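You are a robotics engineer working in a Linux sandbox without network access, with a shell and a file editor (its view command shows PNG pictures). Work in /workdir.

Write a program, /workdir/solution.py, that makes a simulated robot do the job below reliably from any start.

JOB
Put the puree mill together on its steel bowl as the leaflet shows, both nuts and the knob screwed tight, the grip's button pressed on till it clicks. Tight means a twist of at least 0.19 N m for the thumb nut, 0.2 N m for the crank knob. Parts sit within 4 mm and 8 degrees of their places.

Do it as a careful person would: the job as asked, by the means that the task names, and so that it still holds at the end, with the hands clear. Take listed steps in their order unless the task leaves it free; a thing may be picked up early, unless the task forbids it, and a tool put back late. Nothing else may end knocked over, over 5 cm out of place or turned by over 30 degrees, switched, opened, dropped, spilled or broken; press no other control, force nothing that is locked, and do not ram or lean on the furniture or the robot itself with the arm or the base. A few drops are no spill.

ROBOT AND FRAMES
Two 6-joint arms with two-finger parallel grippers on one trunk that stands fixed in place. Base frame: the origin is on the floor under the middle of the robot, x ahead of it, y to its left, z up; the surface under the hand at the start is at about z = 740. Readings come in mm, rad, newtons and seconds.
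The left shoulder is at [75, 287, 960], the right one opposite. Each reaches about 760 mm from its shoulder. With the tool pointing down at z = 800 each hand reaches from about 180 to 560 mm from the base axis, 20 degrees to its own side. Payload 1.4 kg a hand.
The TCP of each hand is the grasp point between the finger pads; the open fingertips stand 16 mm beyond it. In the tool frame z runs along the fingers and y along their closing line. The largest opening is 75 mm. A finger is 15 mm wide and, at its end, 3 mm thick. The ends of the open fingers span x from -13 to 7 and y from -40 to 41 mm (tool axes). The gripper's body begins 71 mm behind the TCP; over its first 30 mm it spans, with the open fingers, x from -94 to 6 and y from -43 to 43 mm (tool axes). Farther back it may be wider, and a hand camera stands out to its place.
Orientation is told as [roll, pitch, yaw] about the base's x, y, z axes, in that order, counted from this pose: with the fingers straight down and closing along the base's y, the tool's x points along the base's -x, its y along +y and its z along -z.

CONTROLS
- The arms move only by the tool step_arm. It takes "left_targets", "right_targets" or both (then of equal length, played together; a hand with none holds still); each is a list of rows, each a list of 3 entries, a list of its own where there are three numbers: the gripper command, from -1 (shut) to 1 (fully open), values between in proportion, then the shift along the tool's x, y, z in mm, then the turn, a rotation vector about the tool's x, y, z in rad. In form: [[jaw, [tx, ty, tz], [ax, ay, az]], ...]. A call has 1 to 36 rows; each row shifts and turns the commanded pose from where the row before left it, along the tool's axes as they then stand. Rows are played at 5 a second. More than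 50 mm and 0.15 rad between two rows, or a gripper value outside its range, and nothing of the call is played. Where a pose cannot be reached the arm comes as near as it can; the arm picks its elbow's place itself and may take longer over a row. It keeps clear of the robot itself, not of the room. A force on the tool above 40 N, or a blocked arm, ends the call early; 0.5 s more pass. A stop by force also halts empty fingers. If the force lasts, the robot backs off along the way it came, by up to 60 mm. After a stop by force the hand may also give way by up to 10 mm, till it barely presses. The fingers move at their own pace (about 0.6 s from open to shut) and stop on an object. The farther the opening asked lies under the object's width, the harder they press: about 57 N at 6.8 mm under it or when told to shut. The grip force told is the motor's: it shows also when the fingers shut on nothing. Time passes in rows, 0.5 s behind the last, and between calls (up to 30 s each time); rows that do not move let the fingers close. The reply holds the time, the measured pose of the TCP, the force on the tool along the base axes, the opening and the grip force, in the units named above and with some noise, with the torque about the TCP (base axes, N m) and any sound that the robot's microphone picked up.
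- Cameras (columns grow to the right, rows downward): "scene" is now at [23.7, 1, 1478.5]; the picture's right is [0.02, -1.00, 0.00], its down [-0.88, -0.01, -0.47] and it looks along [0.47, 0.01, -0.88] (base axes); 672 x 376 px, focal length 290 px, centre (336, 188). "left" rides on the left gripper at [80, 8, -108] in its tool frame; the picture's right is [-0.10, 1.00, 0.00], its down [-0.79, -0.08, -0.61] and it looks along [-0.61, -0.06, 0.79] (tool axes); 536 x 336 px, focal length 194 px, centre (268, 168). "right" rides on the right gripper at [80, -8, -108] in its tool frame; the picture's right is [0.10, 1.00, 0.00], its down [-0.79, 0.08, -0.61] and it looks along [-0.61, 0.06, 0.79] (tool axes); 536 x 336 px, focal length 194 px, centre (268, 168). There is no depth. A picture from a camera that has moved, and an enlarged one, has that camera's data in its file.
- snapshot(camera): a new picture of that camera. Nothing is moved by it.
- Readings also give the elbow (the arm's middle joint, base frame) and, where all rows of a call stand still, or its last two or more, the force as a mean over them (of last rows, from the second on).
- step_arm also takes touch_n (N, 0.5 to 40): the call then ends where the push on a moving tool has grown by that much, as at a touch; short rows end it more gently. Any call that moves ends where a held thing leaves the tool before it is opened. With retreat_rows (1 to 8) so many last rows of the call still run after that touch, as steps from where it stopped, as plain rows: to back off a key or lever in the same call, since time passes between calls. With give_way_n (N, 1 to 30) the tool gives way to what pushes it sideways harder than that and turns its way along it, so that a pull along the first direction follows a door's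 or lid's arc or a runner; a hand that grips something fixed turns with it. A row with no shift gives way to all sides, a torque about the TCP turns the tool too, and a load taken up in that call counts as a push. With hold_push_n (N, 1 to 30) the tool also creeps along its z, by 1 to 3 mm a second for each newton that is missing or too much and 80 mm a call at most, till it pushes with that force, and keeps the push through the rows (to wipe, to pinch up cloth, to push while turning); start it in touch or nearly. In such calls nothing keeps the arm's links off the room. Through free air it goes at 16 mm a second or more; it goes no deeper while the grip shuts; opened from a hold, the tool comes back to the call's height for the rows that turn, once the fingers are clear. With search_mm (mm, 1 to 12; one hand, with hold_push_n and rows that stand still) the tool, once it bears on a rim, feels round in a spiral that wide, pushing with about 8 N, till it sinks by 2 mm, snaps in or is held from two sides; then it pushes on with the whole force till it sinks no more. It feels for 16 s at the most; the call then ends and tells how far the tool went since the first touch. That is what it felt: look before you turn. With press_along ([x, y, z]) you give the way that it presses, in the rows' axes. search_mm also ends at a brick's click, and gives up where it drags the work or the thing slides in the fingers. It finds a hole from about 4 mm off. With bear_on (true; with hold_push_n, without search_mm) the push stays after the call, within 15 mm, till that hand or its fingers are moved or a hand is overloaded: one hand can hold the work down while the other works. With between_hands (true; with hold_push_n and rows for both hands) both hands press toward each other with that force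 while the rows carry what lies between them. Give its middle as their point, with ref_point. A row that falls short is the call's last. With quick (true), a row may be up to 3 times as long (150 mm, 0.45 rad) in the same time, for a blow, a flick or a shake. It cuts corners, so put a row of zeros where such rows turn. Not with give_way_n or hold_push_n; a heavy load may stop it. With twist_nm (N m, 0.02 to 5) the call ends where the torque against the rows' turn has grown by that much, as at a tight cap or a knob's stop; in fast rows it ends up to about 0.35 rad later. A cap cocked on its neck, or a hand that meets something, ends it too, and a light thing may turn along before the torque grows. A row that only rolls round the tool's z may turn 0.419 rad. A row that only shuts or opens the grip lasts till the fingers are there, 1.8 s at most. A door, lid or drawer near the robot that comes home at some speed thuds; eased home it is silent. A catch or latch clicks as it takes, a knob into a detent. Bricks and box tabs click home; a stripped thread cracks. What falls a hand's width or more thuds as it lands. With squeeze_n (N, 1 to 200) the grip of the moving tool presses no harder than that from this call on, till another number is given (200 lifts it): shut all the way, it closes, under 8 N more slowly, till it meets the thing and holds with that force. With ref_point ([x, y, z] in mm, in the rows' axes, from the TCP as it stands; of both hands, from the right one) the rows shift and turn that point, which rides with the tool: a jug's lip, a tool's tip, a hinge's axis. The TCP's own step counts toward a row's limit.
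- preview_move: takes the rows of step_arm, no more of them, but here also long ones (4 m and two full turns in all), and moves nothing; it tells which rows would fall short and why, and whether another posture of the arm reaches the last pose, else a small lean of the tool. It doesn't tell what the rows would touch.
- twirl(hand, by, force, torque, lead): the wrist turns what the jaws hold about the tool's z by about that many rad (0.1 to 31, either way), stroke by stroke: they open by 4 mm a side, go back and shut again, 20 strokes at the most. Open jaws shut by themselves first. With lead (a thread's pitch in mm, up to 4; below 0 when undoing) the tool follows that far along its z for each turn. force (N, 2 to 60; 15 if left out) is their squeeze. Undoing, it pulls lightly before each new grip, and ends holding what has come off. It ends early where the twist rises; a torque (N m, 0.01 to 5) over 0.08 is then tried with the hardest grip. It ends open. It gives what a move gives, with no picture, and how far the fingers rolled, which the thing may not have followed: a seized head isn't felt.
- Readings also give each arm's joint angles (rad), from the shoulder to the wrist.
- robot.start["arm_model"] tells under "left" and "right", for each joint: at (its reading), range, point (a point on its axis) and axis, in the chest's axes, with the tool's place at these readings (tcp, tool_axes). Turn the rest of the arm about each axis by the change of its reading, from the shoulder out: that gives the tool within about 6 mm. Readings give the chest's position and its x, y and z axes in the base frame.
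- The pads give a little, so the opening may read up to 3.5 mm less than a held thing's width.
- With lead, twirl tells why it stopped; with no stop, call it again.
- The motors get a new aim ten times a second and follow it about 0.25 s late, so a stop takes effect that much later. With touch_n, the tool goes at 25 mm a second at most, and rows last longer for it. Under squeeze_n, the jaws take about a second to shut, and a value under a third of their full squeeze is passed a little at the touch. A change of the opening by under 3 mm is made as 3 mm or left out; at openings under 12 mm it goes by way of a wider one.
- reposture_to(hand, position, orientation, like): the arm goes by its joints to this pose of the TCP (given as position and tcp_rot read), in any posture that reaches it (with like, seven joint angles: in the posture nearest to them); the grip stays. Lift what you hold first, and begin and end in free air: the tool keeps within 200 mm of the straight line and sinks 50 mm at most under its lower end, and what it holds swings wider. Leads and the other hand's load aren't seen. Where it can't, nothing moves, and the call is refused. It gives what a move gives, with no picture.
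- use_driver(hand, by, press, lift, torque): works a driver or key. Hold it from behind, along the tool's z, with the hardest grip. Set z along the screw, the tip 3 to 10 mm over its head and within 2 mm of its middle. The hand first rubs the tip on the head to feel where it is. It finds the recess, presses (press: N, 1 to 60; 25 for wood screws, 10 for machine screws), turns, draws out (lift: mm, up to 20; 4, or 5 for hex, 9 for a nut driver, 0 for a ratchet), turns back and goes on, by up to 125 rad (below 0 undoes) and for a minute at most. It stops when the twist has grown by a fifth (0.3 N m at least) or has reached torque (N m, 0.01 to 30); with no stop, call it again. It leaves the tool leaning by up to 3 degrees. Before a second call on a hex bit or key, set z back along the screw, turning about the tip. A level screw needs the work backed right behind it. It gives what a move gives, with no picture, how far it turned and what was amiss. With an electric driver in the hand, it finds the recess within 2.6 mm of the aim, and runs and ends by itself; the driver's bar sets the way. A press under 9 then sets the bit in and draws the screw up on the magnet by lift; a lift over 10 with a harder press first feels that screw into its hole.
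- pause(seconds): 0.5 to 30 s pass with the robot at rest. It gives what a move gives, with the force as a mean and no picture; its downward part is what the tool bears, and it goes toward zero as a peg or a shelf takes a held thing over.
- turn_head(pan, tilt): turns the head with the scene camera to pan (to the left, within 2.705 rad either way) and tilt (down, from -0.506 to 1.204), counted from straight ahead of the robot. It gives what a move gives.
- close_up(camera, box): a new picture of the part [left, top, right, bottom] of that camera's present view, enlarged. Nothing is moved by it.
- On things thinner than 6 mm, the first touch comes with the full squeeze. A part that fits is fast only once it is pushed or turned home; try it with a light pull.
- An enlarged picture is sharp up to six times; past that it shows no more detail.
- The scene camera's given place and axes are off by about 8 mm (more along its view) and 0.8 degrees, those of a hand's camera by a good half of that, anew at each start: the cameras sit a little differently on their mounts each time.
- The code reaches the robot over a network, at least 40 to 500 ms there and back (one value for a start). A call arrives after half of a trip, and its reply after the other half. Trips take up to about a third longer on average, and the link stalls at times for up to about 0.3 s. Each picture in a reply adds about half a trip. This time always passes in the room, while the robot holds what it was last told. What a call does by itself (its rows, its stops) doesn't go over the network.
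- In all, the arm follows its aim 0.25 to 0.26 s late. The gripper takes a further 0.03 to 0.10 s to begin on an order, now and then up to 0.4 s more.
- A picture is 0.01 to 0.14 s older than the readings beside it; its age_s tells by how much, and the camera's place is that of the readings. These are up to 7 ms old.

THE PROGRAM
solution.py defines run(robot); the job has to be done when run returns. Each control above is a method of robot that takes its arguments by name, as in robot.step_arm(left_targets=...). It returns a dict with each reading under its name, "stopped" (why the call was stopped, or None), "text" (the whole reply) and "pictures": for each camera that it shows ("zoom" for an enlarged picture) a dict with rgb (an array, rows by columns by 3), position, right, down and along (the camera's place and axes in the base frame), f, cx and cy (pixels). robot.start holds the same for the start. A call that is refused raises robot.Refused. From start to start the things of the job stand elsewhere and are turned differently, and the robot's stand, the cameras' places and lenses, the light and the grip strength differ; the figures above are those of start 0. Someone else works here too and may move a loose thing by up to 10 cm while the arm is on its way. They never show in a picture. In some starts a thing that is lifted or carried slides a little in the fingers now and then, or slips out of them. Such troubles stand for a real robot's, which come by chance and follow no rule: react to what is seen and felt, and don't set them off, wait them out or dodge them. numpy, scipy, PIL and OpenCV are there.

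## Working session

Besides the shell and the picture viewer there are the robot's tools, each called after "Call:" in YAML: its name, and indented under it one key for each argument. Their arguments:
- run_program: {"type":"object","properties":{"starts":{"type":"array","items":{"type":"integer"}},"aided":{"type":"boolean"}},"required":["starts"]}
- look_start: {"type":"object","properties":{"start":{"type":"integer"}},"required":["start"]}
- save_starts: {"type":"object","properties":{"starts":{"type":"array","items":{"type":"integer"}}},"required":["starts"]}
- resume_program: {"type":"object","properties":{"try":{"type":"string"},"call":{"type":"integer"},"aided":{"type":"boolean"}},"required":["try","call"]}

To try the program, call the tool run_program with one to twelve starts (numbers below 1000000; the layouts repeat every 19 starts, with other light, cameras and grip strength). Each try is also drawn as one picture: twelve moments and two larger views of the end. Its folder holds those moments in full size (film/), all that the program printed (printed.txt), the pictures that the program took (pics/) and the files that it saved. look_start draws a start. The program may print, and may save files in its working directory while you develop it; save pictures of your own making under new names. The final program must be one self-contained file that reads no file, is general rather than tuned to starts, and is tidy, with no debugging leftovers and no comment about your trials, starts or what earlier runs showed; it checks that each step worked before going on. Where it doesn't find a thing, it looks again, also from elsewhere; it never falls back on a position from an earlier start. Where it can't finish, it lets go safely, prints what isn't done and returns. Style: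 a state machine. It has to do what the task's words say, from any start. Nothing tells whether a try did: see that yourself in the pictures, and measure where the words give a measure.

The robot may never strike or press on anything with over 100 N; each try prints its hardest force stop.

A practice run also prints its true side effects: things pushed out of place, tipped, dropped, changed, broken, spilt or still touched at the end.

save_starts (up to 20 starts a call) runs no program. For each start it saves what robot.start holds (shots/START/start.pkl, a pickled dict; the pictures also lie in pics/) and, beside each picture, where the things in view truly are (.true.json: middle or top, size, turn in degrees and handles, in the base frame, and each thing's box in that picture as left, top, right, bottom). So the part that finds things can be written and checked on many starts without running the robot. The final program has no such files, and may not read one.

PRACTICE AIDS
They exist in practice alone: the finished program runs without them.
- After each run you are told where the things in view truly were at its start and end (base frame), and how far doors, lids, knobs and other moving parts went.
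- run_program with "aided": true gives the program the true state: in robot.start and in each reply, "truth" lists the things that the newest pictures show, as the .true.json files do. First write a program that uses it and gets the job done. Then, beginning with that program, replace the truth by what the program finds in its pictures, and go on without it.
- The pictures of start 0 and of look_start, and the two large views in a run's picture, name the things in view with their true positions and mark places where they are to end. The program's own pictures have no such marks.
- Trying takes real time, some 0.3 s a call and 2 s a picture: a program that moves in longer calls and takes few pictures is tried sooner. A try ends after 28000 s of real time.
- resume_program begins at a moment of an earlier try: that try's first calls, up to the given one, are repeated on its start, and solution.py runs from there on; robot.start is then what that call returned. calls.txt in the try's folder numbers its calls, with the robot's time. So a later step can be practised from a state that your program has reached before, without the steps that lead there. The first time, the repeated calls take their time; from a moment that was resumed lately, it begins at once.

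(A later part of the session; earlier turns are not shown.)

```bash
cd /workdir; cat src/70_*.py
```

```text
# ---------------------------------------------------------------- planning

LIFT = 25.0
Transfer = collections.namedtuple("Transfer", "cost arm part grasp goal")


class Plan:
    """Where the mill is built, so that both arms reach it upright, and how each part gets there."""

    LEANS = np.array([0, 12, 24, -12, -24, 36, 46]) * DEG
    KEEP_OUT = (116, 86)
    AWKWARD = 7.0

    def __init__(self, bench):
        self.bench = bench
        self.known = {}
        self.shunned = []
        self.detoured = set()
        self.station = None
        free = self.free_radii([thing for thing in bench.standing() if thing not in bench.parts])
        spots = [(x, y) for x in range(300, 421, 10) for y in range(-130, 131, 10) if free(x, y) > 76]
        for spot in sorted(spots, key=self.station_cost):
            self.station = upright(*spot)
            if all(self.can_fasten(part, arm) for part in bench.parts if part.braced for arm in self.fitters(part)):
                return
        raise Setback("there is no place to build the mill")

    def free_radii(self, things):
        """A function that tells how far a spot is from these things and from the table's edges."""
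        free = self.bench.top.copy()
        for thing in things:
            cells = (thing.points()[:, :2] - TableMap.CORNER) / Overview.CELL
            cv2.fillConvexPoly(free, cv2.convexHull(cells[:, ::-1].astype(np.int32)), 0)
        radii = Overview.CELL * cv2.distanceTransform(free, cv2.DIST_L2, 5)
        return lambda x, y: radii[tuple(((x, y) - TableMap.CORNER) // Overview.CELL)]

    def distances(self, spot):
        return [norm(arm.kinematics.base[:2] - spot) for arm in self.bench.arms]

    @staticmethod
    def bar_yaw(spot):
        """The bar's direction at a station: sideways, but turned a little toward the farther arm."""
        return np.pi / 2 + (-DEG if spot[1] > 0 else DEG) * np.interp(abs(spot[1]), (20, 110), (16, -1))

    def blocks(self, part, spot):
        offsets = apply(inverse(upright(*spot, yaw=self.bar_yaw(spot))), part.points())[:, :2] / self.KEEP_OUT
        return part.name != "bowl" and not part.perched and norm(offsets).min() < 1

    def station_cost(self, spot):
        near, far = sorted(self.distances(spot))
        known = [part for part in self.bench.parts if part.pose is not None]
        clearing = sum(0.7 + part.radius / 40 for part in known if self.blocks(part, spot))
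        hand_overs = sum(all(norm((part.pose[:3, 3] - arm.kinematics.base)[:2]) > 560 for arm in self.fitters(part, spot))
                         for part in known)
        return clearing + 1.5 * hand_overs + norm(np.maximum([near - 385, far - 410, 330 - spot[0]], 0) / (20, 35, 20)) ** 2

    # ------------------------------------------------------------ places on the mill

    def fitters(self, part, spot=None):
        """The arms that may put the part on."""
        left, right = self.bench.arms
        near, far = (left, right) if (spot or self.station[:2, 3])[1] > 0 else (right, left)
        chosen = {"left nut": left, "right nut": right, "crank": far, "knob": near, "grip": far, "button": far}
        return [chosen[part.name]] if part.name in chosen else [left, right]

    def expected(self, part):
        return part.pose if part.mounted else self.seat(part)

    def seat(self, part):
        """Where the part belongs."""
        if part.host is None:
            return self.station
        seat = self.expected(self.bench.things[part.host]) @ frame(position=part.place)
        if part.name == "hopper":
            return seat @ spun(self.bar_yaw(self.station[:2, 3]) - yaw_of(seat))
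        if part.name in ("paddle", "crank"):
            swing = self.crank_swing(seat)
            return seat @ spun(swing + (np.pi / 2 if part.name == "paddle" else -wrapped(swing, np.pi / 2)))
        return seat

    def crank_swing(self, pose):
        """The turn after which a crank at this pose would lie along the bar and point to the farther arm."""
        return wrapped(yaw_of(self.expected(self.bench.things["hopper"])) + np.pi * (self.station[1, 3] > 0) - yaw_of(pose))

    def bodies_before(self, part):
        """The mill and the other things, as they will stand when it is the part's turn."""
        earlier = self.bench.parts[:self.bench.parts.index(part)]
        return [(one.shape, self.expected(one)) for one in earlier], self.bench.bodies(part, *earlier)

    def brace(self, part, arm):
        """The pose and width of the grip by which the other hand steadies the mill while the arm puts the part on.

        It takes the lug on its side; for the knob it takes the bar, with the crank caught between the fingers.
        """
        hopper = self.expected(self.bench.things["hopper"]) @ spun(np.pi * (arm.side == "right"))
        if part.name == "knob" and arm in self.fitters(part):
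            return hopper @ pinch((-36, 0, 70.5), 0, 72 * DEG), 26
        return hopper @ pinch((-85, 0, 54), 0, 54 * DEG), 30

    def bracing_balls(self, part, arm, drawn_back=0):
        pose, width = self.brace(part, arm)
        return self.bench.other(arm).balls(backed(pose, drawn_back), width)

    def lead_in(self, part, arm):
        """From where the part comes to hover over its place: the bar's end has to slide in between the other hand's fingers."""
        return 40 * (part.name == "bar") * SIDES[arm.side] * self.expected(self.bench.things["hopper"])[:3, 0]

    def turning(self, arm, part, seat, roll):
        """The tool's pose round a threaded part."""
        return pinch(seat[:3, 3] + KNURL_Z * UP, bearing(seat[:3, 3] - arm.kinematics.base) + roll, 0)

    def stroke(self, part):
        """The rolls between which the hand can turn a threaded part without meeting anything."""
        (arm,), seat = self.fitters(part), self.seat(part)
        holder, bodies = self.bench.other(arm).balls(*self.brace(part, arm)), sum(self.bodies_before(part), [])
        rolls = np.linspace(-1.85, 1.85, 38)

        def free(roll):
            pose = self.turning(arm, part, seat, roll)
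            balls = arm.balls(pose, part.span)
            gap = min(room(balls + (0, 0, 2.5, 0), bodies), gap_between(balls, holder))
            return gap > 3 and arm.slack(shifted(pose, part.hover * UP)) > 0.08

        if (key := (part.name, *seat.ravel())) not in self.known:
            run = max((list(run) for is_free, run in itertools.groupby(rolls, free) if is_free), key=len, default=[0])
            self.known[key] = run[0], run[-1]

    def can_fasten(self, part, arm):
        holder, (brace, width) = self.bench.other(arm), self.brace(part, arm)
        return all(holder.slack(pose) > 0.1 and room(holder.balls(pose, width), []) > 12
                   for pose in (brace, backed(brace, 40))) and (not part.threaded or np.ptp(self.stroke(part)) > 1.2)

    def watch_pose(self, arm, lean=42, distance=365, aside=0):
        point = self.expected(self.bench.parts[0])[:3, 3] + 150 * UP
        yaw = bearing(point - arm.kinematics.base) - aside * DEG * SIDES[arm.side]
        pose = tool_pose((0, 0, 0), yaw, lean * DEG)
        return shifted(pose, point + distance * unit(0.42 * UP - heading(yaw)) - apply(pose, arm.mount[:3, 3]))

    def watch_poses(self, arm, poses):
        """From where the arm can watch the mill while the other one goes through these poses; the nearest first."""
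        taken = np.vstack([self.bench.other(arm).loaded_balls(pose) for pose in poses])
        for gap, *stance in itertools.product((30, 18), (42, 28), range(335, 460, 30), (0, 12, 25, -15, 40)):
            pose = self.watch_pose(arm, *stance)
            balls = arm.balls(pose, FULL_OPENING)
            if arm.slack(pose) > 0.12 and min(room(balls, self.bench.bodies()), gap_between(balls, taken)) > gap:
                yield pose

    # ------------------------------------------------------------ grasps

    def hand_cost(self, arm, part, pose, grasp, mounting=False):
        """How awkward it is to grasp the part at this pose and to lift it; infinite if it can't be done.

        A part that is to be mounted later has to leave some room for where the mill will truly stand by then.
        """
        tool = pose @ grasp
        key = (arm.side, part.name, mounting, pose is part.pose, *np.round(tool, 2).ravel(), round(yaw_of(pose) * part.period, 1))
            rise = LIFT if on_table(pose) else part.hover
            doubt = mounting and on_table(pose) and part is not self.bench.next_part
            way = [tool, part.approach(tool), shifted(tool, rise * UP)]
            slack = min(arm.kinematics.slack(step) for step in way)
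            gap = 0.0
            if slack > -0.2:
                give = arm.kinematics.give(tool, pose[:3, 3], part.weight)
                slack = min(arm.slack(step) for step in (*way[:2], nudged(way[2], -give))) - 0.03 * doubt
            if slack > 0.07:
                mill, others = self.bodies_before(part) if mounting else ([], self.bench.bodies(part))
                hands = np.vstack([arm.balls(step, part.span) for step in way[:2]])
                balls = hands if pose is part.pose else np.vstack([hands, part.balls(shifted(pose, rise * UP))])
                swept = np.vstack([balls + (0, 0, up, 0) for up in range(0, 140, 15)])
                gap = min(room(swept, mill) - 10 * doubt, room(swept, others) - doubt, room(hands, []) - 8 - doubt,
                          room(arm.balls(tool, part.span), [(part.shape, pose)]) + 3)
            if gap > 3.5 and (self.bench.braced or mounting and (part.braced or not on_table(pose))):
                hands = np.vstack([hands, arm.balls(way[2], part.span), arm.balls(shifted(way[2], 70 * UP), part.span)[:-8]])
                gap = min(gap, gap_between(hands, self.bracing_balls(part, arm)) - 10 - 10 * doubt)
                for one, back in itertools.product(self.bench.arms, (0, 35, 70)) if doubt else ():
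                    gap = min(gap, gap_between(part.balls(pose), self.bracing_balls(part, one, back)) - 12)
            self.known[key] = 0.5 * max(9 - gap, 0) + 12 * max(0.25 - slack, 0) if gap > 3.5 else np.inf
            if gap > 3.5 and on_table(pose):
                eye = apply(way[1], arm.mount[:3, 3])
                self.known[key] += 6 * np.mean(~in_sight(part.points(pose)[::5], eye, mill + others, 1)) ** 2

    def mistrust(self, arm, part, tool):
        """The cost of grasping much as on an attempt that failed."""
        return sum(1.5 * np.exp(-4 * np.sum((tool - other)[:3, :3] ** 2)) for *who, other in self.shunned if who == [arm, part])

    def transfer(self, part, start, arms, goals, mounting=False):
        """The best way to bring the part from start to one of the goals, which come with costs; or None."""
        precise = mounting and part.host is not None
        leans = self.LEANS[:1 if part.threaded else 4] if precise else self.LEANS
        options = []
        for arm, lean in itertools.product(arms, leans):
            roll, swap = arm.kinematics.roll, 1.5 * bool(arm.brace)
            liked = np.mean(self.stroke(part)) if precise and part.threaded else -0.6 * SIDES[arm.side] * precise
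            for grasp in part.grasps(lean):
                if arm.kinematics.slack(start @ grasp) > -0.2:
                    cost = swap + 5 * abs(lean) + roll(start @ grasp) ** 2 + self.mistrust(arm, part, start @ grasp)
                    options += [Transfer(cost + extra + (1 + precise) * (roll(goal @ grasp) - liked) ** 2, arm, part, grasp, goal)
                                for extra, goal in goals]
        best = Transfer(25, *[None] * 4)
        for option in sorted(options, key=lambda one: one.cost):
            cost, arm, _, grasp, goal = option
            if cost >= best.cost:
                break
            for pose in (start, goal):
                if cost < best.cost:
                    cost += self.hand_cost(arm, part, pose, grasp, mounting)
            if cost < best.cost:
                best = option._replace(cost=cost)
        return best if best.arm else None

    def mounting(self, part, start):
        goals = [(0, self.seat(part) @ spun(yaw)) for yaw in np.arange(0, 6.2, part.period or ALL_ROUND[1])]
        return self.transfer(part, start, self.fitters(part), goals, True)

    def free_spots(self, part, wish, keep_out):
        """Some spots, well apart, where the part can be put down; the nearest to the wish first."""
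        free = self.free_radii(self.bench.standing(part))
        spots = [np.array((x, y)) for x in range(230, 600, 15) for y in range(-630, 631, 15)
                 if free(x, y) > part.radius + 24 and norm(self.station[:2, 3] - (x, y)) > keep_out]
        chosen = []
        for spot in sorted(spots, key=lambda one: norm(one - wish) - min(free(*one) - part.radius, 50)):
            if len(chosen) < 10 and all(norm(spot - other) > 45 for other in chosen):
                chosen.append(spot)
                yield spot

    def aside(self, arm, part):
        return self.free_spots(part, arm.kinematics.base[:2] + (340, 0), max(self.KEEP_OUT) + part.radius + 20)

    def relocation(self, part, worst=np.inf):
        """A move to where the part can be fetched from later, if need be into the other arm's reach; or None."""
        for arm in sorted(self.bench.arms, key=lambda one: (one not in self.fitters(part),
                                                            norm(one.kinematics.base - part.pose[:3, 3]))):
            if not self.transfer(part, part.pose, [arm], [(0, part.pose)]):
                continue
            final = arm in self.fitters(part)
            for spot in self.aside(arm, part) if final else self.free_spots(part, (300, -40 * SIDES[arm.side]), 0):
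                goals = []
                for goal in (upright(*spot, yaw=yaw) for yaw in ALL_ROUND[::2]):
                    if part.period or not goals:
                        onward = self.mounting(part, goal) if final else self.transfer(part, goal, self.fitters(part), [(0, goal)])
                    goals.append((onward.cost / 2 if onward and onward.cost < worst else np.inf, goal))
                move = self.transfer(part, part.pose, [arm], goals)
                if move:
                    return move
        return None

    def preparation(self):
        """A move that clears the station, or brings a part to where it can be fetched with ease; or None.

        While both hands are free, all loose parts are seen to; later only the next one.
        """
        loose = [part for part in self.bench.parts if not part.mounted and part.pose is not None]
        loose = loose[:1] if self.bench.braced else loose
        blockers = [part for part in loose if not self.bench.mill and self.blocks(part, self.station[:2, 3])]
        stranded = (part for part in loose if part not in blockers and not self.mounting(part, part.pose))
        for part in itertools.chain(blockers, stranded):
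            if move := self.relocation(part):
                return move
        if blockers:
            raise Setback(f"the {blockers[0].name} is in the way")
        for part in loose if loose[0].host else loose[:1]:
            move = self.mounting(part, part.pose)
            if move and move.cost > self.AWKWARD and not part.perched and part not in self.detoured:
                self.detoured.add(part)
                detour = self.relocation(part, self.AWKWARD - 2)
                if detour and detour.cost < move.cost - 2:
                    return detour
        return None

    def next_transfer(self):
        """A preparation, or else the next mounting; and whether it is the latter."""
        self.known.clear()
        if move := self.preparation():
            return move, False
        part = self.bench.next_part
        if move := self.mounting(part, part.pose):
            return move, True
        raise Impasse(f"the {part.name} cannot be reached")
```

```bash
cd /workdir; cat src/80_*.py
```

```text
# ---------------------------------------------------------------- handwork

PITCH = 1.0
TIGHT, TIGHT_ENOUGH = 0.31, 0.25
RAISED = 5.0


def reach_for(bench, arm, part, grasp):
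    """Brings the open fingers round the part, after a look at where it is now.

    Where the hand's camera can't make it out, the place counts once a new search has confirmed it.
    """
    arm.set_jaws(part.span)
    bench.make_way(arm, part.pose @ grasp)
    bench.travel(arm, part.approach(part.pose @ grasp), shake=True)
    if part.perched and bench.braced:
        trim_brace(bench, arm)
    seen = bench.measure(part, bench.close_ups([arm], part.points()), (3, 3, 0, 0, 0, 0.04), (7, 7, 0, 0, 0, 0.2))
    if not seen and (part.missed_at is None or norm(part.pose[:3, 3] - part.missed_at) > 4):
        part.pose, part.missed_at = None, part.pose[:3, 3]
        raise Setback(f"the {part.name} is not seen where it was")
    if norm(part.approach(part.pose @ grasp)[:2, 3] - arm.pose[:2, 3]) > 4:
        arm.shake_to(part.approach(part.pose @ grasp))
    bench.settle(arm, part.pose @ grasp, 1.8)


def close_on(arm, part, grasp):
    arm.set_jaws(0)
    if not arm.grips(part.width):
        arm.set_jaws(part.span)
        arm.move(part.approach(part.pose @ grasp), pace=12)
        raise Setback(f"the fingers missed the {part.name}")
    arm.held, arm.hold = part, inverse(grasp)


def lift(arm, rise):
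    pose, arm.load = arm.pose, arm.held.weight
    arm.move(pose, shifted(pose, rise * UP), pace=8)


def confirm_hold(arm):
    if not arm.grips(arm.held.width):
        raise Setback(f"the {arm.held.name} slipped")


def let_go(arm, rise):
    """Opens the fingers and lifts them off the part."""
    part, pose, arm.load = arm.held, arm.pose, 0.0
    part.pose, arm.held = pose @ arm.hold, None
    arm.move(pose, pace=4)
    arm.set_jaws(part.span)
    arm.move(arm.within_reach(shifted(pose, rise * UP)), pace=12)


def set_down(bench, arm, goal, leeway=7):
    part, tool = arm.held, goal @ inverse(arm.hold)
    bench.make_way(arm, tool)
    bench.travel(arm, shifted(tool, 20 * UP), shake=True)
    confirm_hold(arm)
    bench.locate_hand(arm)
    arm.move(shifted(tool, -4 * UP), pace=4)
    if arm.pose[2, 3] > tool[2, 3] + leeway:
        arm.move(shifted(tool, LIFT * UP), pace=8)
        raise Setback(f"the {part.name} does not come down to the table")
    let_go(arm, part.height - part.tip_z + 14)
    part.pose = goal


def wind(arm, pose, roll, sink=0.0, step=0.3, **options):
    """Turns the hand about the upright axis of the pose, to that roll, while it sinks a little."""
    start = pose @ inverse(arm.hold)
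    offset = arm.kinematics.roll(start)
    first, last = arm.kinematics.roll(arm.pose) - offset, roll - offset
    shares = np.linspace(0, 1, int(abs(last - first) / step) + 2)[1:]
    return arm.move(*(shifted(pose, -share * sink * UP) @ spun(first + share * (last - first)) @ inverse(arm.hold)
                      for share in shares), spin=0.44, quick=True, **options)


def work_down(bench, arm, seat):
    """Lowers the held part with a light circling; returns whether it got home, or as far as its catch."""
    part = arm.held
    swing = {"crank": 1.2 * DEG, "bar": 0.3 * DEG}.get(part.name, 0.0)

    def circle(top, bottom, rows, sway):
        command = arm.command_for(over(seat, bottom) @ inverse(arm.hold)) @ arm.hold
        arm.play([shifted(command, rise * seat[:3, 2] + sway * heading(1.5 * row)) @ spun(sway * swing * np.sin(0.6 * row))
                  @ inverse(arm.hold) for row, rise in enumerate(np.linspace(top - bottom, 0, rows))]
                 + [command @ inverse(arm.hold)])

    aim = now = arm.height_over(seat)
    sways = [4.0, 3.2, 2.4]
    while True:
        top, aim = aim, max(now - (12 if now > part.entry - 14 or swing else 30), part.catch - 3)
        circle(top, aim, 12, 2.4)
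        now = arm.height_over(seat)
        trace("down", round(aim, 1), round(now, 1))
        while now > max(aim + 3.5, part.catch + 1.5):
            bench.locate_hand(arm)
            now = arm.height_over(seat)
            trace("stuck", round(now, 1))
            if now < part.catch + 2.2 or not sways:
                return now < part.catch + 2.2
            aim = now - 6
            arm.move(over(seat, now + 5) @ inverse(arm.hold), pace=4)
            circle(now + 2, aim, 30, sways.pop())
            now = arm.height_over(seat)
        if aim <= part.catch - 3:
            return True


def lower_short(bench, arm, seat):
    """Stops a little short of the seat, so that the part slides home by itself and isn't wedged in the cone."""
    entry = arm.held.entry
    for height in (entry / 4, entry / 4 - 4):
        command = arm.command_for(over(seat, height) @ inverse(arm.hold))
        way = (arm.command - command)[:3, 3]
        arm.play([shifted(command, share * (way + 2.5 * tremble(row))) for row, share in enumerate(np.linspace(1, 0, 18))])
        trace("short", arm.height_over(seat))
        if arm.height_over(seat) < 0.7 * entry:
            return True
    return False


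def dab_on(bench, arm, seat):
    """Finds the pin by dabs round about it, since the crank would follow any rubbing; returns whether it did."""
    for dab in range(14):
        command = arm.command_for(shifted(seat, 0.7 * np.sqrt(dab) * heading(2.4 * dab)) @ inverse(arm.hold))
        arm.play([shifted(command, np.interp(row, (0, 5, 16), (15, 12, 0)) * UP
                          + np.interp(row, (0, 6, 15, 16), (3, 1, 1, 0)) * tremble(row)) for row in range(17)], pace=8)
        bench.locate_hand(arm)
        trace("dab", (arm.pose @ arm.hold - seat)[:3, 3])
        if arm.height_over(seat) < 5:
            return True
    return False


def resting(hopper):
    """The hopper's pose when it lies flat on the bowl."""
    return upright(*hopper.pose[:2, 3], TABLE_Z + hopper.place[2], yaw_of(hopper.pose))


def raised(hopper, holder):
    """The hopper's pose when the holder's side of it is off the bowl."""
    inward = unit((hopper.pose - holder.pose)[:3, 3] * (1, 1, 0))
    return nudged(resting(hopper), RAISED * np.r_[0.55 * UP, np.cross(UP, inward) / 146])


def carrying(tool, part, goal):
    """The change of the tool's pose that brings a part which it grips to the goal."""
    return change_between(tool, goal @ inverse(part.pose) @ tool)


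def take_brace(bench, arm, pose, width):
    """Takes hold of the mill and raises that side of it off the bowl, on whose rim it would chatter during the work.

    The fingers shut while the hand is already rising, and a push inward makes up for the arm's drawing back.
    """
    hopper, inward = bench.things["hopper"], unit(pose[:3, 2] * (1, 1, 0))
    rise = (21 + carrying(pose, hopper, resting(hopper))[2]) * UP + (3 + 5 * np.cos(arm.kinematics.roll(pose))) * inward
    arm.opening = width + 20
    bench.make_way(arm, pose)
    bench.travel(arm, gate_of(arm, pose))
    arm.shake_to(gate_of(arm, pose, [40]))
    bench.locate_hand(arm)
    arm.brace = width
    for _ in range(3):
        bench.settle(arm, shifted(pose, -5 * UP), 1.5)
        arm.opening = width + 12
        arm.play([shifted(arm.command, rise)], pace=norm(rise) / 2.9, shut_from=1)
        if arm.grips(width):
            bench.place(hopper, raised(hopper, arm))
            return
        arm.set_jaws(width + 20)
    raise Impasse(f"the {arm.side} hand has no hold on the mill")


def gate_of(arm, brace, ways=(70, 55, 40)):
    """The pose from which the hand goes in to steady the mill; it is turned a little where the wrist demands that."""
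    gates = (nudged(backed(brace, way), np.r_[0, 0, 0, swing * UP]) for swing in (0, 0.1, -0.1, 0.2, -0.2) for way in ways)
    return next((gate for gate in gates if arm.slack(gate) > 0.08), backed(brace, 25))


def trim_brace(bench, arm):
    """Follows the mill with the working hand's camera and keeps its held side a little raised; returns the views.

    The lugs are mostly hidden, so their direction is taken from the fingers that hold the mill.
    """
    holder, hopper = bench.other(arm), bench.things["hopper"]
    rim = np.array([(66, 0, 0), (-66, 0, 0), (0, 66, 0), (0, -66, 0)]) * SIDES[holder.side]
    for tries_left in (3, 2, 1, 0):
        bench.place(hopper, hopper.pose @ spun(wrapped(bearing(holder.pose[:3, 1]) - bearing(hopper.pose[:3, 1]), np.pi)))
        views = bench.close_ups([arm], hopper.points())
        if not bench.measure(hopper, views, (2.5, 2.5, 2, 0.015, 0.015, 0.003), (6, 6, 4, 0.03, 0.03, 0.003)):
            raise Impasse("the hopper is not seen where it was")
        held_side, *other_sides = apply(hopper.pose, rim)[:, 2] - resting(hopper)[2, 3]
        trace("raised", round(held_side, 1), np.array(other_sides))
        if abs(held_side - RAISED) < 2.5 and max(other_sides) < RAISED + 1 or not tries_left:
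            break
        command = nudged(holder.command, carrying(holder.pose, hopper, raised(hopper, holder)))
        holder.play([shifted(command, (2 - row / 4) * tremble(row)) for row in range(9)])
        bench.place(hopper, raised(hopper, holder))
    if not holder.grips(holder.brace) or not RAISED - 4.5 < held_side < RAISED + 7:
        raise Impasse("the mill does not follow the hand that holds it")
    return views


def leave_brace(bench, arm):
    """Lets go of the mill; the last hand to do so first lowers it onto the bowl."""
    if arm.brace:
        hopper, width, arm.brace, arm.load = bench.things["hopper"], arm.brace, None, 0.0
        if not bench.braced:
            if arm.grips(width):
                arm.play([shifted(nudged(arm.command, carrying(arm.pose, hopper, resting(hopper))), -10 * UP)], pace=6)
            bench.place(hopper, resting(hopper))
        arm.set_jaws(width + 20)
        arm.move(arm.within_reach(gate_of(arm, arm.pose)), pace=12)


def tighten(arm, pose, last_roll, idle):
    """Turns on in small steps with the hardest grip; returns the greatest lasting twist beyond that of idle turning."""
    arm.set_jaws(0)
    roll, twists, lasting = arm.kinematics.roll(arm.pose), [0.2, 0.2], 0.0
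    while lasting < TIGHT and roll > last_roll:
        roll -= 0.1 if len(twists) > 2 and twists[-1] > 0.1 else 0.25
        wind(arm, pose, max(roll, last_roll))
        twists.append(arm.reading("wrist_torque")[2] - idle)
        lasting = max(lasting, np.mean(twists[-3:]))
        trace("tighten", round(roll, 2), arm.reading("wrist_torque")[2], round(idle, 2), change_between(arm.command, arm.read))
    return lasting


def screw_down(bench, plan, arm):
    """Runs the held part down its thread stroke by stroke and tightens it; returns the twist reached."""
    part = arm.held
    low, high = plan.stroke(part)
    if high - low < 0.3:
        raise Impasse(f"there is no room to turn the {part.name}")
    part.pose, arm.held, arm.load = frame(plan.seat(part)[:3, :3], (arm.pose @ arm.hold)[:3, 3]), None, 0.0
    idle, twists, seated = [], [0.0], False
    for stroke in range(int(2 * np.pi * (part.catch + 3) / PITCH / (high - low))):
        travel = PITCH * (high - low) / (2 * np.pi)
        if seated:
            twists.append(tighten(arm, part.pose, low, np.median(idle or [0.1])))
        else:
            arm.set_jaws(part.width - 5)
            seated = wind(arm, part.pose, low, travel, twist_nm=0.2)
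            idle += [] if seated else [arm.reading("wrist_torque")[2]]
        trace("stroke", stroke, seated, round(arm.kinematics.roll(arm.pose), 2), arm.reading("wrist_torque")[2], arm.reading("gripper_width"), arm.reading("gripper_force"), arm.reply["stopped"])
        arm.set_jaws(part.span)
        part.pose = shifted(part.pose, -min(travel, max(part.pose[2, 3] - plan.seat(part)[2, 3], 0)) * UP)
        arm.hold = inverse(pinch(KNURL_Z * UP, 0, 0))
        if stroke == 0:
            bench.locate_hand(arm)
        wind(arm, part.pose, high, step=0.4)
        if twists[-1] >= TIGHT or min(twists[-2:]) >= TIGHT_ENOUGH:
            return twists[-1]
        if seated or stroke % 3 == 0:
            if not bench.measure(part, trim_brace(bench, arm), (1.5, 1.5, 0.7, 0, 0, 0), (4, 4, 2, 0, 0, 0)):
                raise Setback(f"the {part.name} is not on its thread")
            trace("nut", change_between(plan.seat(part), part.pose)[:3], (arm.pose @ arm.hold - part.pose)[:3, 3])
            if norm((arm.pose @ arm.hold - part.pose)[:3, 3]) > 2.5:
                arm.shake_to(part.pose @ spun(high - arm.kinematics.roll(part.pose @ inverse(arm.hold))) @ inverse(arm.hold))
    raise Setback(f"the {part.name} does not come tight")


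def press_on(arm, seat):
    """Pushes the held part straight down, harder and harder, till it clicks."""
    tool, clicked = shifted(arm.pose, -arm.height_over(seat) * UP), False
    for push in range(6, 37, 5):
        arm.load = -push
        arm.move(tool, pace=5)
        trace("press", push, arm.reading("ft_force"), change_between(tool, arm.pose), arm.reply.get("heard"))
        if clicked := any(sound in str(arm.reply.get("heard")) for sound in ("snap", "click")):
            break
    arm.load = 0.0
    arm.move(tool, pace=10)
    return clicked
```

```bash
cd /workdir; cat src/90_*.py; cat dev/harness.py
```

```text
# ---------------------------------------------------------------- the state machine

State = enum.Enum("State", "CALIBRATE SEARCH CHOOSE BRACE RELOCATE FETCH ALIGN INSERT HAND_OVER SCREW PRESS RELEASE "
                           "CHECK LAND RECOVER FINISH END")


class Assembly:
    """Each state is the method of its name, which returns the next state."""

    MOST_SETBACKS = 30
    MOST_RELOCATIONS = 30
    MOST_INSERTS = 4
    MOST_LANDINGS = 3

    def __init__(self, robot):
        self.robot = robot
        self.bench = Bench(robot)
        self.plan = self.move = None
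        self.spin = 0.0
        self.setbacks = self.relocations = self.inserts = self.landings = 0
        self.fastened = set()
        self.mounting = self.impasse = self.landed = False

    @property
    def seat(self):
        """Where the part at hand is to go, turned as it suits the hand."""
        return self.plan.seat(self.move.part) @ spun(self.spin)

    def run(self, state=State.CALIBRATE):
        while state is not State.END:
            try:
                state = getattr(self, state.name.lower())()
            except (Setback, self.robot.Refused) as setback:
                print(f"Setback: {setback}.")
                self.setbacks, self.impasse = self.setbacks + 1, isinstance(setback, Impasse)
                if self.setbacks > self.MOST_SETBACKS:
                    state = State.FINISH
                elif state is not State.CALIBRATE:
                    state = State.RECOVER

    def calibrate(self):
        self.bench.adjust_map(self.bench.map_table())
        self.bench.survey()
        return State.SEARCH

    def search(self):
        """Looks with the free hands' cameras for parts that the scene camera doesn't show."""
        bench = self.bench
        for arm, azimuth in itertools.product(bench.arms, (15, -20, -50)):
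            if bench.missing and arm.idle:
                polar = (400, azimuth * DEG * SIDES[arm.side], 990, -0.4 * SIDES[arm.side], 0, -15 * DEG, 0)
                bench.travel(arm, arm.within_reach(arm.kinematics.from_polar(polar)))
                view = arm.look(bench.table)
                bench.look_for_missing(Overview(view, [view]))
        if bench.next_part in bench.missing:
            raise Impasse(f"the {bench.next_part.name} is nowhere to be seen")
        return State.CHOOSE

    def choose(self):
        bench = self.bench
        if bench.next_part is None:
            return State.LAND if bench.braced else State.BRACE
        if bench.next_part in bench.missing:
            raise Setback(f"the {bench.next_part.name} has not been found yet")
        self.plan = self.plan or Plan(bench)
        self.move, self.mounting = self.plan.next_transfer()
        if not self.mounting:
            return State.BRACE if bench.braced else State.RELOCATE
        self.spin, self.inserts = yaw_of(self.move.goal) - yaw_of(self.plan.seat(self.move.part)), 0
        return State.BRACE if self.move.part.braced else State.FETCH

    def relocate(self):
        _, arm, part, grasp, goal = self.move
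        self.relocations += 1
        if self.relocations > self.MOST_RELOCATIONS:
            return State.FINISH
        self.reach()
        close_on(arm, part, grasp)
        lift(arm, part.hover if part.perched else LIFT)
        set_down(self.bench, arm, goal)
        self.plan.shunned.pop()
        return State.CHOOSE

    def brace(self):
        """The hand that is not to work steadies the mill.  If that was the other's job, it takes over before that lets go."""
        bench, (_, arm, part, _, _) = self.bench, self.move
        holder, (pose, width) = bench.other(arm), self.plan.brace(part, arm)
        if holder.brace != width or not holder.grips(width):
            leave_brace(bench, holder)
            take_brace(bench, holder, *self.plan.brace(part, arm))
        leave_brace(bench, arm)
        if bench.next_part is None:
            return State.LAND
        return State.FETCH if self.mounting else State.RELOCATE

    def fetch(self):
        _, arm, part, grasp, _ = self.move
        self.reach()
        close_on(arm, part, grasp)
        offset = (part.pose - self.seat)[:3, 3]
        if part.catch and norm(offset[:2]) < 4 and abs(offset[2]) < part.catch + 2:
            return State.SCREW if part.threaded else State.PRESS
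        lift(arm, max(part.hover - offset[2], 10) if part.perched else LIFT)
        if part.host is not None:
            return State.ALIGN
        set_down(self.bench, arm, self.seat)
        return State.CHECK

    def post_watch(self, watcher, *visits):
        """Brings an idle hand to where it sees the work from the side; returns whether there is such a place.

        It keeps clear of the other hand, also where that visits the given poses.
        """
        arm = self.bench.other(watcher)
        for pose in self.plan.watch_poses(watcher, [arm.within_reach(pose) for pose in (arm.pose, *visits)]):
            if norm(change_between(watcher.pose, pose) * (1, 1, 1, 200, 200, 200)) < 20:
                return True
            if way := self.bench.route(watcher, pose):
                watcher.move(*way, pace=45)
                watcher.set_jaws(FULL_OPENING)
                return True
        return False

    def attend(self, *visits):
        """Has the other hand watch the work, unless it steadies the mill; returns whether it does either."""
        _, arm, part, grasp, goal = self.move
        way_down = [shifted(goal @ grasp, rise * UP) for rise in (0, part.hover, part.hover + 35)]
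        return self.bench.braced or self.post_watch(self.bench.other(arm), *visits, *way_down)

    def reach(self):
        _, arm, part, grasp, _ = self.move
        self.plan.shunned.append((arm, part, part.pose @ grasp))
        across = part.pose[1, 3] * SIDES[arm.side] < -90 and not self.bench.braced
        if across or not self.attend(*(shifted(part.pose @ grasp, rise * UP) for rise in (0, 80, 160))):
            self.bench.park(self.bench.other(arm))
        reach_for(self.bench, arm, part, grasp)

    def eyes(self):
        """The hands whose cameras measure the work.  One that steadies the mill is so near that it only helps with the spring."""
        _, arm, part, _, _ = self.move
        if not self.attend():
            raise Setback("the idle hand has no place to watch from")
        return [arm] if part.braced and part.name != "spring" else [arm, self.bench.other(arm)]

    def measure_host(self, views):
        """Measures what the part goes on.  The hopper is followed anyway, and keeps the shaft near its middle."""
        part = self.move.part
        if part.host == "hopper" or part.threaded:
            return
        if part.host == "bowl":
            spreads = [(reach, reach, 0, 0, 0, 0) for reach in (2, 7)]
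        else:
            swings = (0.02, 0.2, 1.6) if "crank" in (part.name, part.host) else (0.02, 0.2)
            views, spreads = views[:1], [(1.5 * (part.host != "crank"), 1.5, 0, 0, 0, swing) for swing in swings]
        if not self.bench.measure(self.bench.things[part.host], views, *spreads) and part.name not in ("paddle", "spring", "collar"):
            raise Setback(f"the {part.host} is not seen where it was")

    def align(self):
        """Holds the part over its place, with the wrist wound up if it is to be screwed on, and measures both."""
        bench, (_, arm, part, _, _) = self.bench, self.move
        hover = shifted(over(self.seat, part.hover), self.plan.lead_in(part, arm))
        if self.inserts or part.perched and norm((arm.pose @ arm.hold - self.seat)[:2, 3]) < 10:
            arm.shake_to(hover @ inverse(arm.hold), pace=8)
        else:
            bench.travel(arm, hover @ inverse(arm.hold), shake=True)
        if part.threaded:
            roll = self.plan.stroke(part)[1]
            wind(arm, hover, roll)
            self.spin += roll - arm.kinematics.roll(hover @ inverse(arm.hold))
        confirm_hold(arm)
        if part.braced:
            trim_brace(bench, arm)
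        points = np.vstack([part.points(arm.pose @ arm.hold), part.points(over(self.seat, part.entry - 15))])
        views = bench.close_ups(self.eyes(), points)
        if not bench.measure_hold(arm, views) or tilt_of(arm.pose @ arm.hold) > 15 * DEG:
            raise Setback(f"the {part.name} does not lie well in the fingers")
        self.measure_host(views)
        return State.INSERT

    def insert(self):
        bench, (_, arm, part, _, _), seat = self.bench, self.move, self.seat
        hover = over(seat, part.hover) @ inverse(arm.hold)
        if (lead_in := self.plan.lead_in(part, arm)).any():
            bench.settle(arm, shifted(hover, 0.4 * lead_in), 1.5)
            arm.move(hover, pace=6)
        bench.settle(arm, over(seat, part.entry + 4.5) @ inverse(arm.hold), 1.0)
        home = {"hopper": lower_short, "disc": lower_short, "button": dab_on}.get(part.name, work_down)(bench, arm, seat)
        confirm_hold(arm)
        if not home:
            self.inserts += 1
            arm.move(hover, pace=6)
            if self.inserts == self.MOST_INSERTS:
                arm.move(shifted(hover, lead_in), pace=8)
                raise Setback(f"the {part.name} does not go on")
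            return State.ALIGN
        if part.catch:
            return State.SCREW if part.threaded else State.PRESS
        if part.name == "hopper":
            return State.HAND_OVER
        if part.name == "crank" and abs(swing := self.plan.crank_swing(seat)) > 6 * DEG:
            arm.move(*(seat @ spun(yaw) @ inverse(arm.hold) for yaw in np.linspace(0, swing, 16)))
            bench.place(paddle := bench.things["paddle"], paddle.pose @ spun(swing))
        return State.RELEASE

    def hand_over(self):
        """The other hand takes the hopper by a lug before its rim is let go, so that it doesn't drop onto the bowl."""
        bench, (_, arm, hopper, _, _) = self.bench, self.move
        hopper.pose, hopper.mounted = arm.pose @ arm.hold @ spun(-self.spin), True
        arm.held, arm.brace = None, hopper.width
        take_brace(bench, bench.other(arm), *self.plan.brace(hopper, arm))
        leave_brace(bench, arm)
        trim_brace(bench, arm)
        print("The hopper is in place.")
        return State.CHOOSE

    def screw(self):
        _, arm, part, _, _ = self.move
        try:
            print(f"The {part.name} is tightened with {screw_down(self.bench, self.plan, arm):.2f} N m.")
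            self.fastened.add(part)
        finally:
            arm.held = part
            let_go(arm, part.clear_rise)
        return State.CHECK

    def press(self):
        _, arm, part, _, _ = self.move
        if press_on(arm, self.seat):
            print(f"The {part.name} clicked.")
            self.fastened.add(part)
        return State.RELEASE

    def release(self):
        _, arm, part, _, _ = self.move
        let_go(arm, part.clear_rise)
        return State.CHECK

    def check(self):
        """Looks whether the part that was let go sits in its place."""
        bench, (_, arm, part, _, _) = self.bench, self.move
        part.pose = self.plan.seat(part)
        if part.braced:
            trim_brace(bench, arm)
        seat, free = self.plan.seat(part), np.array([1, 1, 1, 1, 1, 1] if part.host else [1, 1, 0, 0, 0, 0])
        spreads = free * [(2.5, 2.5, 2.5, 0.015, 0.015, 0.04), (6, 6, 6, 0.05, 0.05, 0.08)]
        if not any(bench.measure(part, bench.close_ups(eyes, part.points()), *spreads) for eyes in (self.eyes(), [bench.other(arm)])):
            part.pose = None
            raise Setback(f"the {part.name} is not on the mill")
        offset, tilt = change_between(seat, part.pose), tilt_of(inverse(seat) @ part.pose)
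        trace("check", part.name, offset[:3], round(tilt / DEG, 1), round(offset[5] / DEG, 1))
        leeway = {"bowl": 2.5, "spring": 1.8}.get(part.name, 1.0)
        if max(norm(offset[:2]) / 6, abs(offset[2]) / 3, tilt / (6 * DEG)) > leeway:
            self.fastened.discard(part)
            raise Setback(f"the {part.name} is not home")
        if part.name == "crank" and abs(self.plan.crank_swing(part.pose)) > 10 * DEG:
            raise Setback("the crank has swung away from the bar")
        if part.catch and part not in self.fastened:
            raise Setback(f"the {part.name} is not fast")
        part.pose = nudged(seat, offset * ((0.6, 0.6, 0.3, 0, 0, 1) if part.braced else (1, 1, 0.3, 0, 0, 1)))
        part.mounted = True
        print(f"The {part.name} is in place.")
        return State.CHOOSE

    def land(self):
        """Lets the finished mill down and looks whether it sits flat in its bowl."""
        bench, (bowl, hopper) = self.bench, self.bench.parts[:2]
        self.landings += 1
        if self.landings > self.MOST_LANDINGS:
            return State.FINISH
        for arm in bench.arms:
            leave_brace(bench, arm)
        for arm in (self.move.arm, bench.other(self.move.arm)):
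            self.post_watch(arm)
        views = bench.close_ups(bench.arms, np.vstack([bowl.points(), hopper.points()]))
        if not (bench.measure(hopper, views, (2.5, 2.5, 2, 0.015, 0.015, 0.02), (9, 9, 5, 0.05, 0.05, 0.1))
                and bench.measure(bowl, views, (2, 2, 0, 0, 0, 0))):
            raise Setback("the mill is not seen where it was")
        if tilt_of(hopper.pose) > 3 * DEG or abs((hopper.pose - resting(hopper))[2, 3]) > 3:
            raise Setback("the hopper does not sit flat in the bowl")
        self.landed = True
        return State.FINISH

    def free_hands(self, keep_brace):
        """Puts down what is still held and brings the arms out of the way, but for one that is to go on steadying the mill."""
        bench = self.bench
        for arm in bench.arms:
            if arm.held and arm.reading("gripper_width") < 2:
                arm.held.pose, arm.held, arm.load = None, None, 0.0
            if arm.held and self.is_on_its_seat(arm):
                let_go(arm, arm.held.clear_rise)
            if arm.brace and not arm.grips(arm.brace):
                leave_brace(bench, arm)
        for arm in () if keep_brace else bench.arms:
            leave_brace(bench, arm)
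        for arm in bench.arms:
            if arm.held:
                self.put_aside(arm)
        for arm in sorted(bench.arms, key=lambda one: -abs(one.pose[1, 3])):
            if arm.idle:
                bench.park(arm)

    def is_on_its_seat(self, arm):
        offset = (arm.pose @ arm.hold)[:3, 3] - self.plan.seat(arm.held)[:3, 3]
        return arm.held.host and norm(offset[:2]) < 4 and offset[2] < arm.held.entry - 4

    def put_aside(self, arm):
        """Sets the held part down on a free spot, or else where it was taken from."""
        part = arm.held
        goals = (min((upright(*spot, yaw=yaw) for yaw in ALL_ROUND),
                     key=lambda pose: abs(arm.kinematics.roll(pose @ inverse(arm.hold)))) for spot in self.plan.aside(arm, part))
        free = (goal for goal in goals if self.plan.hand_cost(arm, part, goal, inverse(arm.hold)) < np.inf)
        set_down(self.bench, arm, next(free, part.pose), leeway=18)

    def recover(self):
        self.free_hands(keep_brace=not self.impasse)
        self.bench.picture_scene()
        if self.bench.braced:
            self.bench.look_for_missing(Overview(self.bench.scene, self.bench.tiles))
            return State.SEARCH
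        self.bench.survey()
        bowl = self.bench.things["bowl"]
        if self.plan and bowl.pose is not None and norm((bowl.pose - self.plan.station)[:2, 3]) < 12:
            bowl.mounted = True
        return State.SEARCH

    def finish(self):
        try:
            self.free_hands(keep_brace=False)
        except (Setback, self.robot.Refused) as setback:
            print(f"The hands may not be clear: {setback}.")
        missing = [part.name for part in self.bench.parts if not part.mounted] or ["seating the finished mill in its bowl"]
        print("The mill is assembled." if self.landed else f"Not done: {', '.join(missing)}.")
        return State.END


def run(robot):
    Assembly(robot).run()
"""Practice harness: logs, overlays, checkpoints."""
from lib import *
import traceback,builtins
NAMES={'mill bowl':'bowl','mill hopper':'hopper','sieve disc':'disc','mill paddle':'paddle','mill spring':'spring','thrust collar':'collar','cross bar':'bar','mill crank':'crank','wooden grip':'grip','grip button':'button','crank knob':'knob','thumb nut':'nut','bar rest':'rest'}
class Rec:
    def __init__(s,robot,base=0): s.r=robot;s.start=robot.start;s.Refused=robot.Refused;s.n=base;s.t=robot.start['time'];s.log=[];s.truth={};s.note(robot.start)
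    def note(s,r):
        if r.get('truth'):
            new={}
            for t in r['truth']: new.setdefault(NAMES.get(t['name'],t['name']),[]).append(t)
            s.truth.update(new)
    def __getattr__(s,n):
        def f(**k):
            r=getattr(s.r,n)(**k);s.n+=1;s.t=r.get('time',s.t);s.note(r)
            s.log.append((s.n,n,k,{a:b for a,b in r.items() if a!='pictures'}))
            if r.get('heard'): mill.trace('HEARD',r['heard'])
            return r
        return f
View.__getstate__=lambda v:{k:x for k,x in v.__dict__.items() if k not in('smooth','edge_cache')}
View.__setstate__=lambda v,d:v.__dict__.update(d,edge_cache={})
def shapes(things): return {**{n:t.shape for n,t in things.items()},'FINGER':FINGER,'PALM':PALM,'TRUNK':TRUNK[0]}
_big={}
def dump(obj,A,name):
    ids={id(s):n for n,s in shapes(A.bench.things).items()};ids[id(A.robot)]='robot'
    for o in (A.bench.table,A.bench.tiles):
        if o is None: continue
        if id(o) not in _big: _big[id(o)]=(o,os.path.abspath(f'ck/big{A.robot.n}_{len(_big)}.pkl'));pickle.dump(o,open(_big[id(o)][1],'wb'))
        ids[id(o)]=_big[id(o)][1]
    class Pk(pickle.Pickler):
        def persistent_id(s,o): return ids.get(id(o))
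    with open(name,'wb') as f: Pk(f).dump(obj)
def undump(name,robot=None):
    d=shapes(make_things())
    for k,v in d.items(): v.name=k
    d['robot']=robot
    class Up(pickle.Unpickler):
        def persistent_load(s,i): return d[i] if i in d else d.setdefault(i,pickle.load(open(os.path.dirname(name)+'/'+os.path.basename(i),'rb')))
    return Up(open(name,'rb')).load()
def rundir(run): return glob.glob('/workdir/runs/%03d_*'%int(run))[0]
def tr(A,name,near):
    ts=A.robot.truth.get(name.split()[-1],[])
    if not ts: return ''
    t=min(ts,key=lambda t:norm(np.array(t['centre'])-near[:3,3]));return f"T{t['centre'][:2]} z{t['foot_top_z']} yaw{t['yaw']} tilt{t['tilt']}"
def harness(most=0,resume=None,stop=None):
    def run(robot):
        os.makedirs('ck',exist_ok=True);rec=Rec(robot);f=open('trace.txt','w',buffering=1)
        mill.trace=lambda *a:builtins.print(f'{rec.n} {rec.t:.0f}',*a,file=f)
        def say(*a):
            mill.trace('##',*a)
            if 'in place' not in a[0]: builtins.print(f'[{rec.n} t{rec.t:.0f}]',*a)
        mill.print=say;state=State.CALIBRATE
        if resume and rec.t>1:
            rec.n=resume[1];state,A=undump(glob.glob(resume[0]+f'/ck/s{resume[1]:04d}_*.pkl')[0],rec)
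        else: A=Assembly(rec)
        Assembly.MOST_SETBACKS=most+A.setbacks
        for st in State:
            if st is State.END: continue
            def wrap(st=st,g=getattr(Assembly,st.name.lower())):
                def h(a):
                    m=a.move;mill.trace('==',st.name,*((m.arm.side,m.part.name) if m and st.name not in('CHOOSE','SEARCH','RECOVER') else ()),
                        *((round(m.cost,1),m.arm.kinematics.to_polar(m.part.pose@m.grasp),m.arm.kinematics.to_polar(m.goal@m.grasp)) if st.name in('FETCH','RELOCATE') else ()))
                    if st.name not in('CALIBRATE',) and not glob.glob(f'ck/s{rec.n:04d}_*'): dump((st,a),a,f'ck/s{rec.n:04d}_{st.name}.pkl')
                    if st is State.FINISH and a.bench.next_part or stop and stop(a,st): return State.END
                    return g(a)
                return h
            setattr(Assembly,st.name.lower(),wrap())
        _init=Fit.__init__;fits=[]
        def init(s,*a,**k): _init(s,*a,**k);fits.append(s);del fits[:-2]
        Fit.__init__=init
        _m,_h=Bench.measure,Bench.measure_hold
        def measure(b,part,views,*sp):
            before=part.pose;fits.clear();ok=_m(b,part,views,*sp)
            mill.trace('measure',part.name,ok,[(round(float(x.score),2),x.seen) for x in fits],show(change_between(before,part.pose)),part.pose[:3,3],round(yaw_of(part.pose)/DEG,1),tr(A,part.name,part.pose))
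            dump(list(fits),A,f'ck/f{rec.n:04d}_{part.name.replace(" ","")}.pkl');return ok
        def measure_hold(b,arm,views):
            before=arm.pose@arm.hold;fits.clear();ok=_h(b,arm,views);now=arm.pose@arm.hold
            mill.trace('hold',arm.held.name,ok,[(round(float(x.score),2),x.seen) for x in fits],show(change_between(before,now)),now[:3,3],round(yaw_of(now)/DEG,1),tr(A,arm.held.name,now))
            dump(list(fits),A,f'ck/f{rec.n:04d}_hold.pkl');return ok
        Bench.measure,Bench.measure_hold=measure,measure_hold
        _l=Arm.look
        def look(arm,table):
            p=arm.pose;v=_l(arm,table);mill.trace('look',arm.side,len(v.matched[0]) if v.matched else 'NOMATCH',show(change_between(p,arm.pose)));return v
        Arm.look=look
        _g=Arm.grips
        def grips(arm,w): r=_g(arm,w);mill.trace('grips',arm.side,r,w,arm.reading('gripper_width'),arm.reading('gripper_force'));return r
        Arm.grips=grips
        try: A.run(state)
        except Exception: builtins.print(traceback.format_exc()[-900:])
        builtins.print(f'end call {rec.n} t{rec.t:.0f} mounted {len(A.bench.mill)} cpu {time.process_time():.0f}')
        pickle.dump(rec.log,open('log.pkl','wb'))
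    return run
def landings(n):
    def stop(A,st):
        if st is not State.FINISH or not A.landed: return False
        b=A.bench;arm=A.move.arm;holder=b.other(arm);hopper=b.things['hopper'];T=lambda k:A.robot.truth[k][0]
        builtins.print('DONE',*[f"{k}{t['centre'][:2]}{t['foot_top_z'][0]:.0f}t{t['tilt']}".replace('.0','').replace(' ','') for k,ts in A.robot.truth.items() if k in NAMES.values() and k!='rest' for t in ts])
        t0,p0=T('hopper'),resting(hopper);Bench.locate_hand=lambda *a:None;mill.trace('== EXPERIMENT')
        mill.gate_of=lambda arm,brace,ways=0:backed(brace,70 if first else 10);first=True
        for i in range(n):
            t=T('hopper')
            if t['tilt']>2: builtins.print('tilted after',i);break
            b.place(hopper,shifted(p0,np.r_[np.subtract(t['centre'],t0['centre'])[:2],0])@spun((t['yaw']-t0['yaw'])*DEG))
            try: take_brace(b,holder,*A.plan.brace(A.move.part,arm));first=False;leave_brace(b,holder)
            except Setback as e: builtins.print('experiment ends',i,e);break
        return True
    return stop
```

```bash
cd /workdir; for r in runs/053_*; do echo $r; awk '/== ALIGN/{s=$5} /== INSERT/{s=""} /measure crank/{ if (s=="grip"||s=="button") print s, $0}' $r/trace.txt | cut -c1-230; done; head -c 700 runs/053_start118/calls.txt; ls runs/053_start118; df -h /workdir | tail -1
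```

```text
runs/053_start118
runs/053_start119
runs/053_start122
runs/053_start123
1 4.7 s step_arm
2 8.2 s step_arm
3 9.4 s turn_head
4 9.5 s snapshot
5 9.7 s close_up
6 9.9 s close_up
7 10.1 s close_up
8 10.3 s close_up
9 10.6 s close_up
10 10.8 s close_up
11 14.2 s step_arm
12 14.3 s snapshot
13 15.1 s close_up
14 17.0 s step_arm
15 17.1 s snapshot
16 17.7 s close_up
17 19.9 s step_arm
18 22.3 s step_arm
19 22.5 s snapshot
20 23.0 s close_up
21 25.0 s step_arm
22 25.1 s snapshot
23 25.7 s close_up
24 27.7 s step_arm
25 41.8 s step_arm
26 42.6 s step_arm
27 43.7 s step_arm
28 51.6 s step_arm
29 51.8 s snapshot
30 52.2 s close_up
31 56.9 s step_arm
32 57.1 s snapshot
33 58.4 s step_arm
34 60.0 s step_arm
35 68.0 s step_arm
36 68.8 s step_arm
37 69.0 s snapshot
38 71.2 s scalls.txt
ck
film
film.png
log.pkl
pics
printed.txt
solution.py
trace.txt
/dev/vda        252G  8.1G   74G  10% /
```

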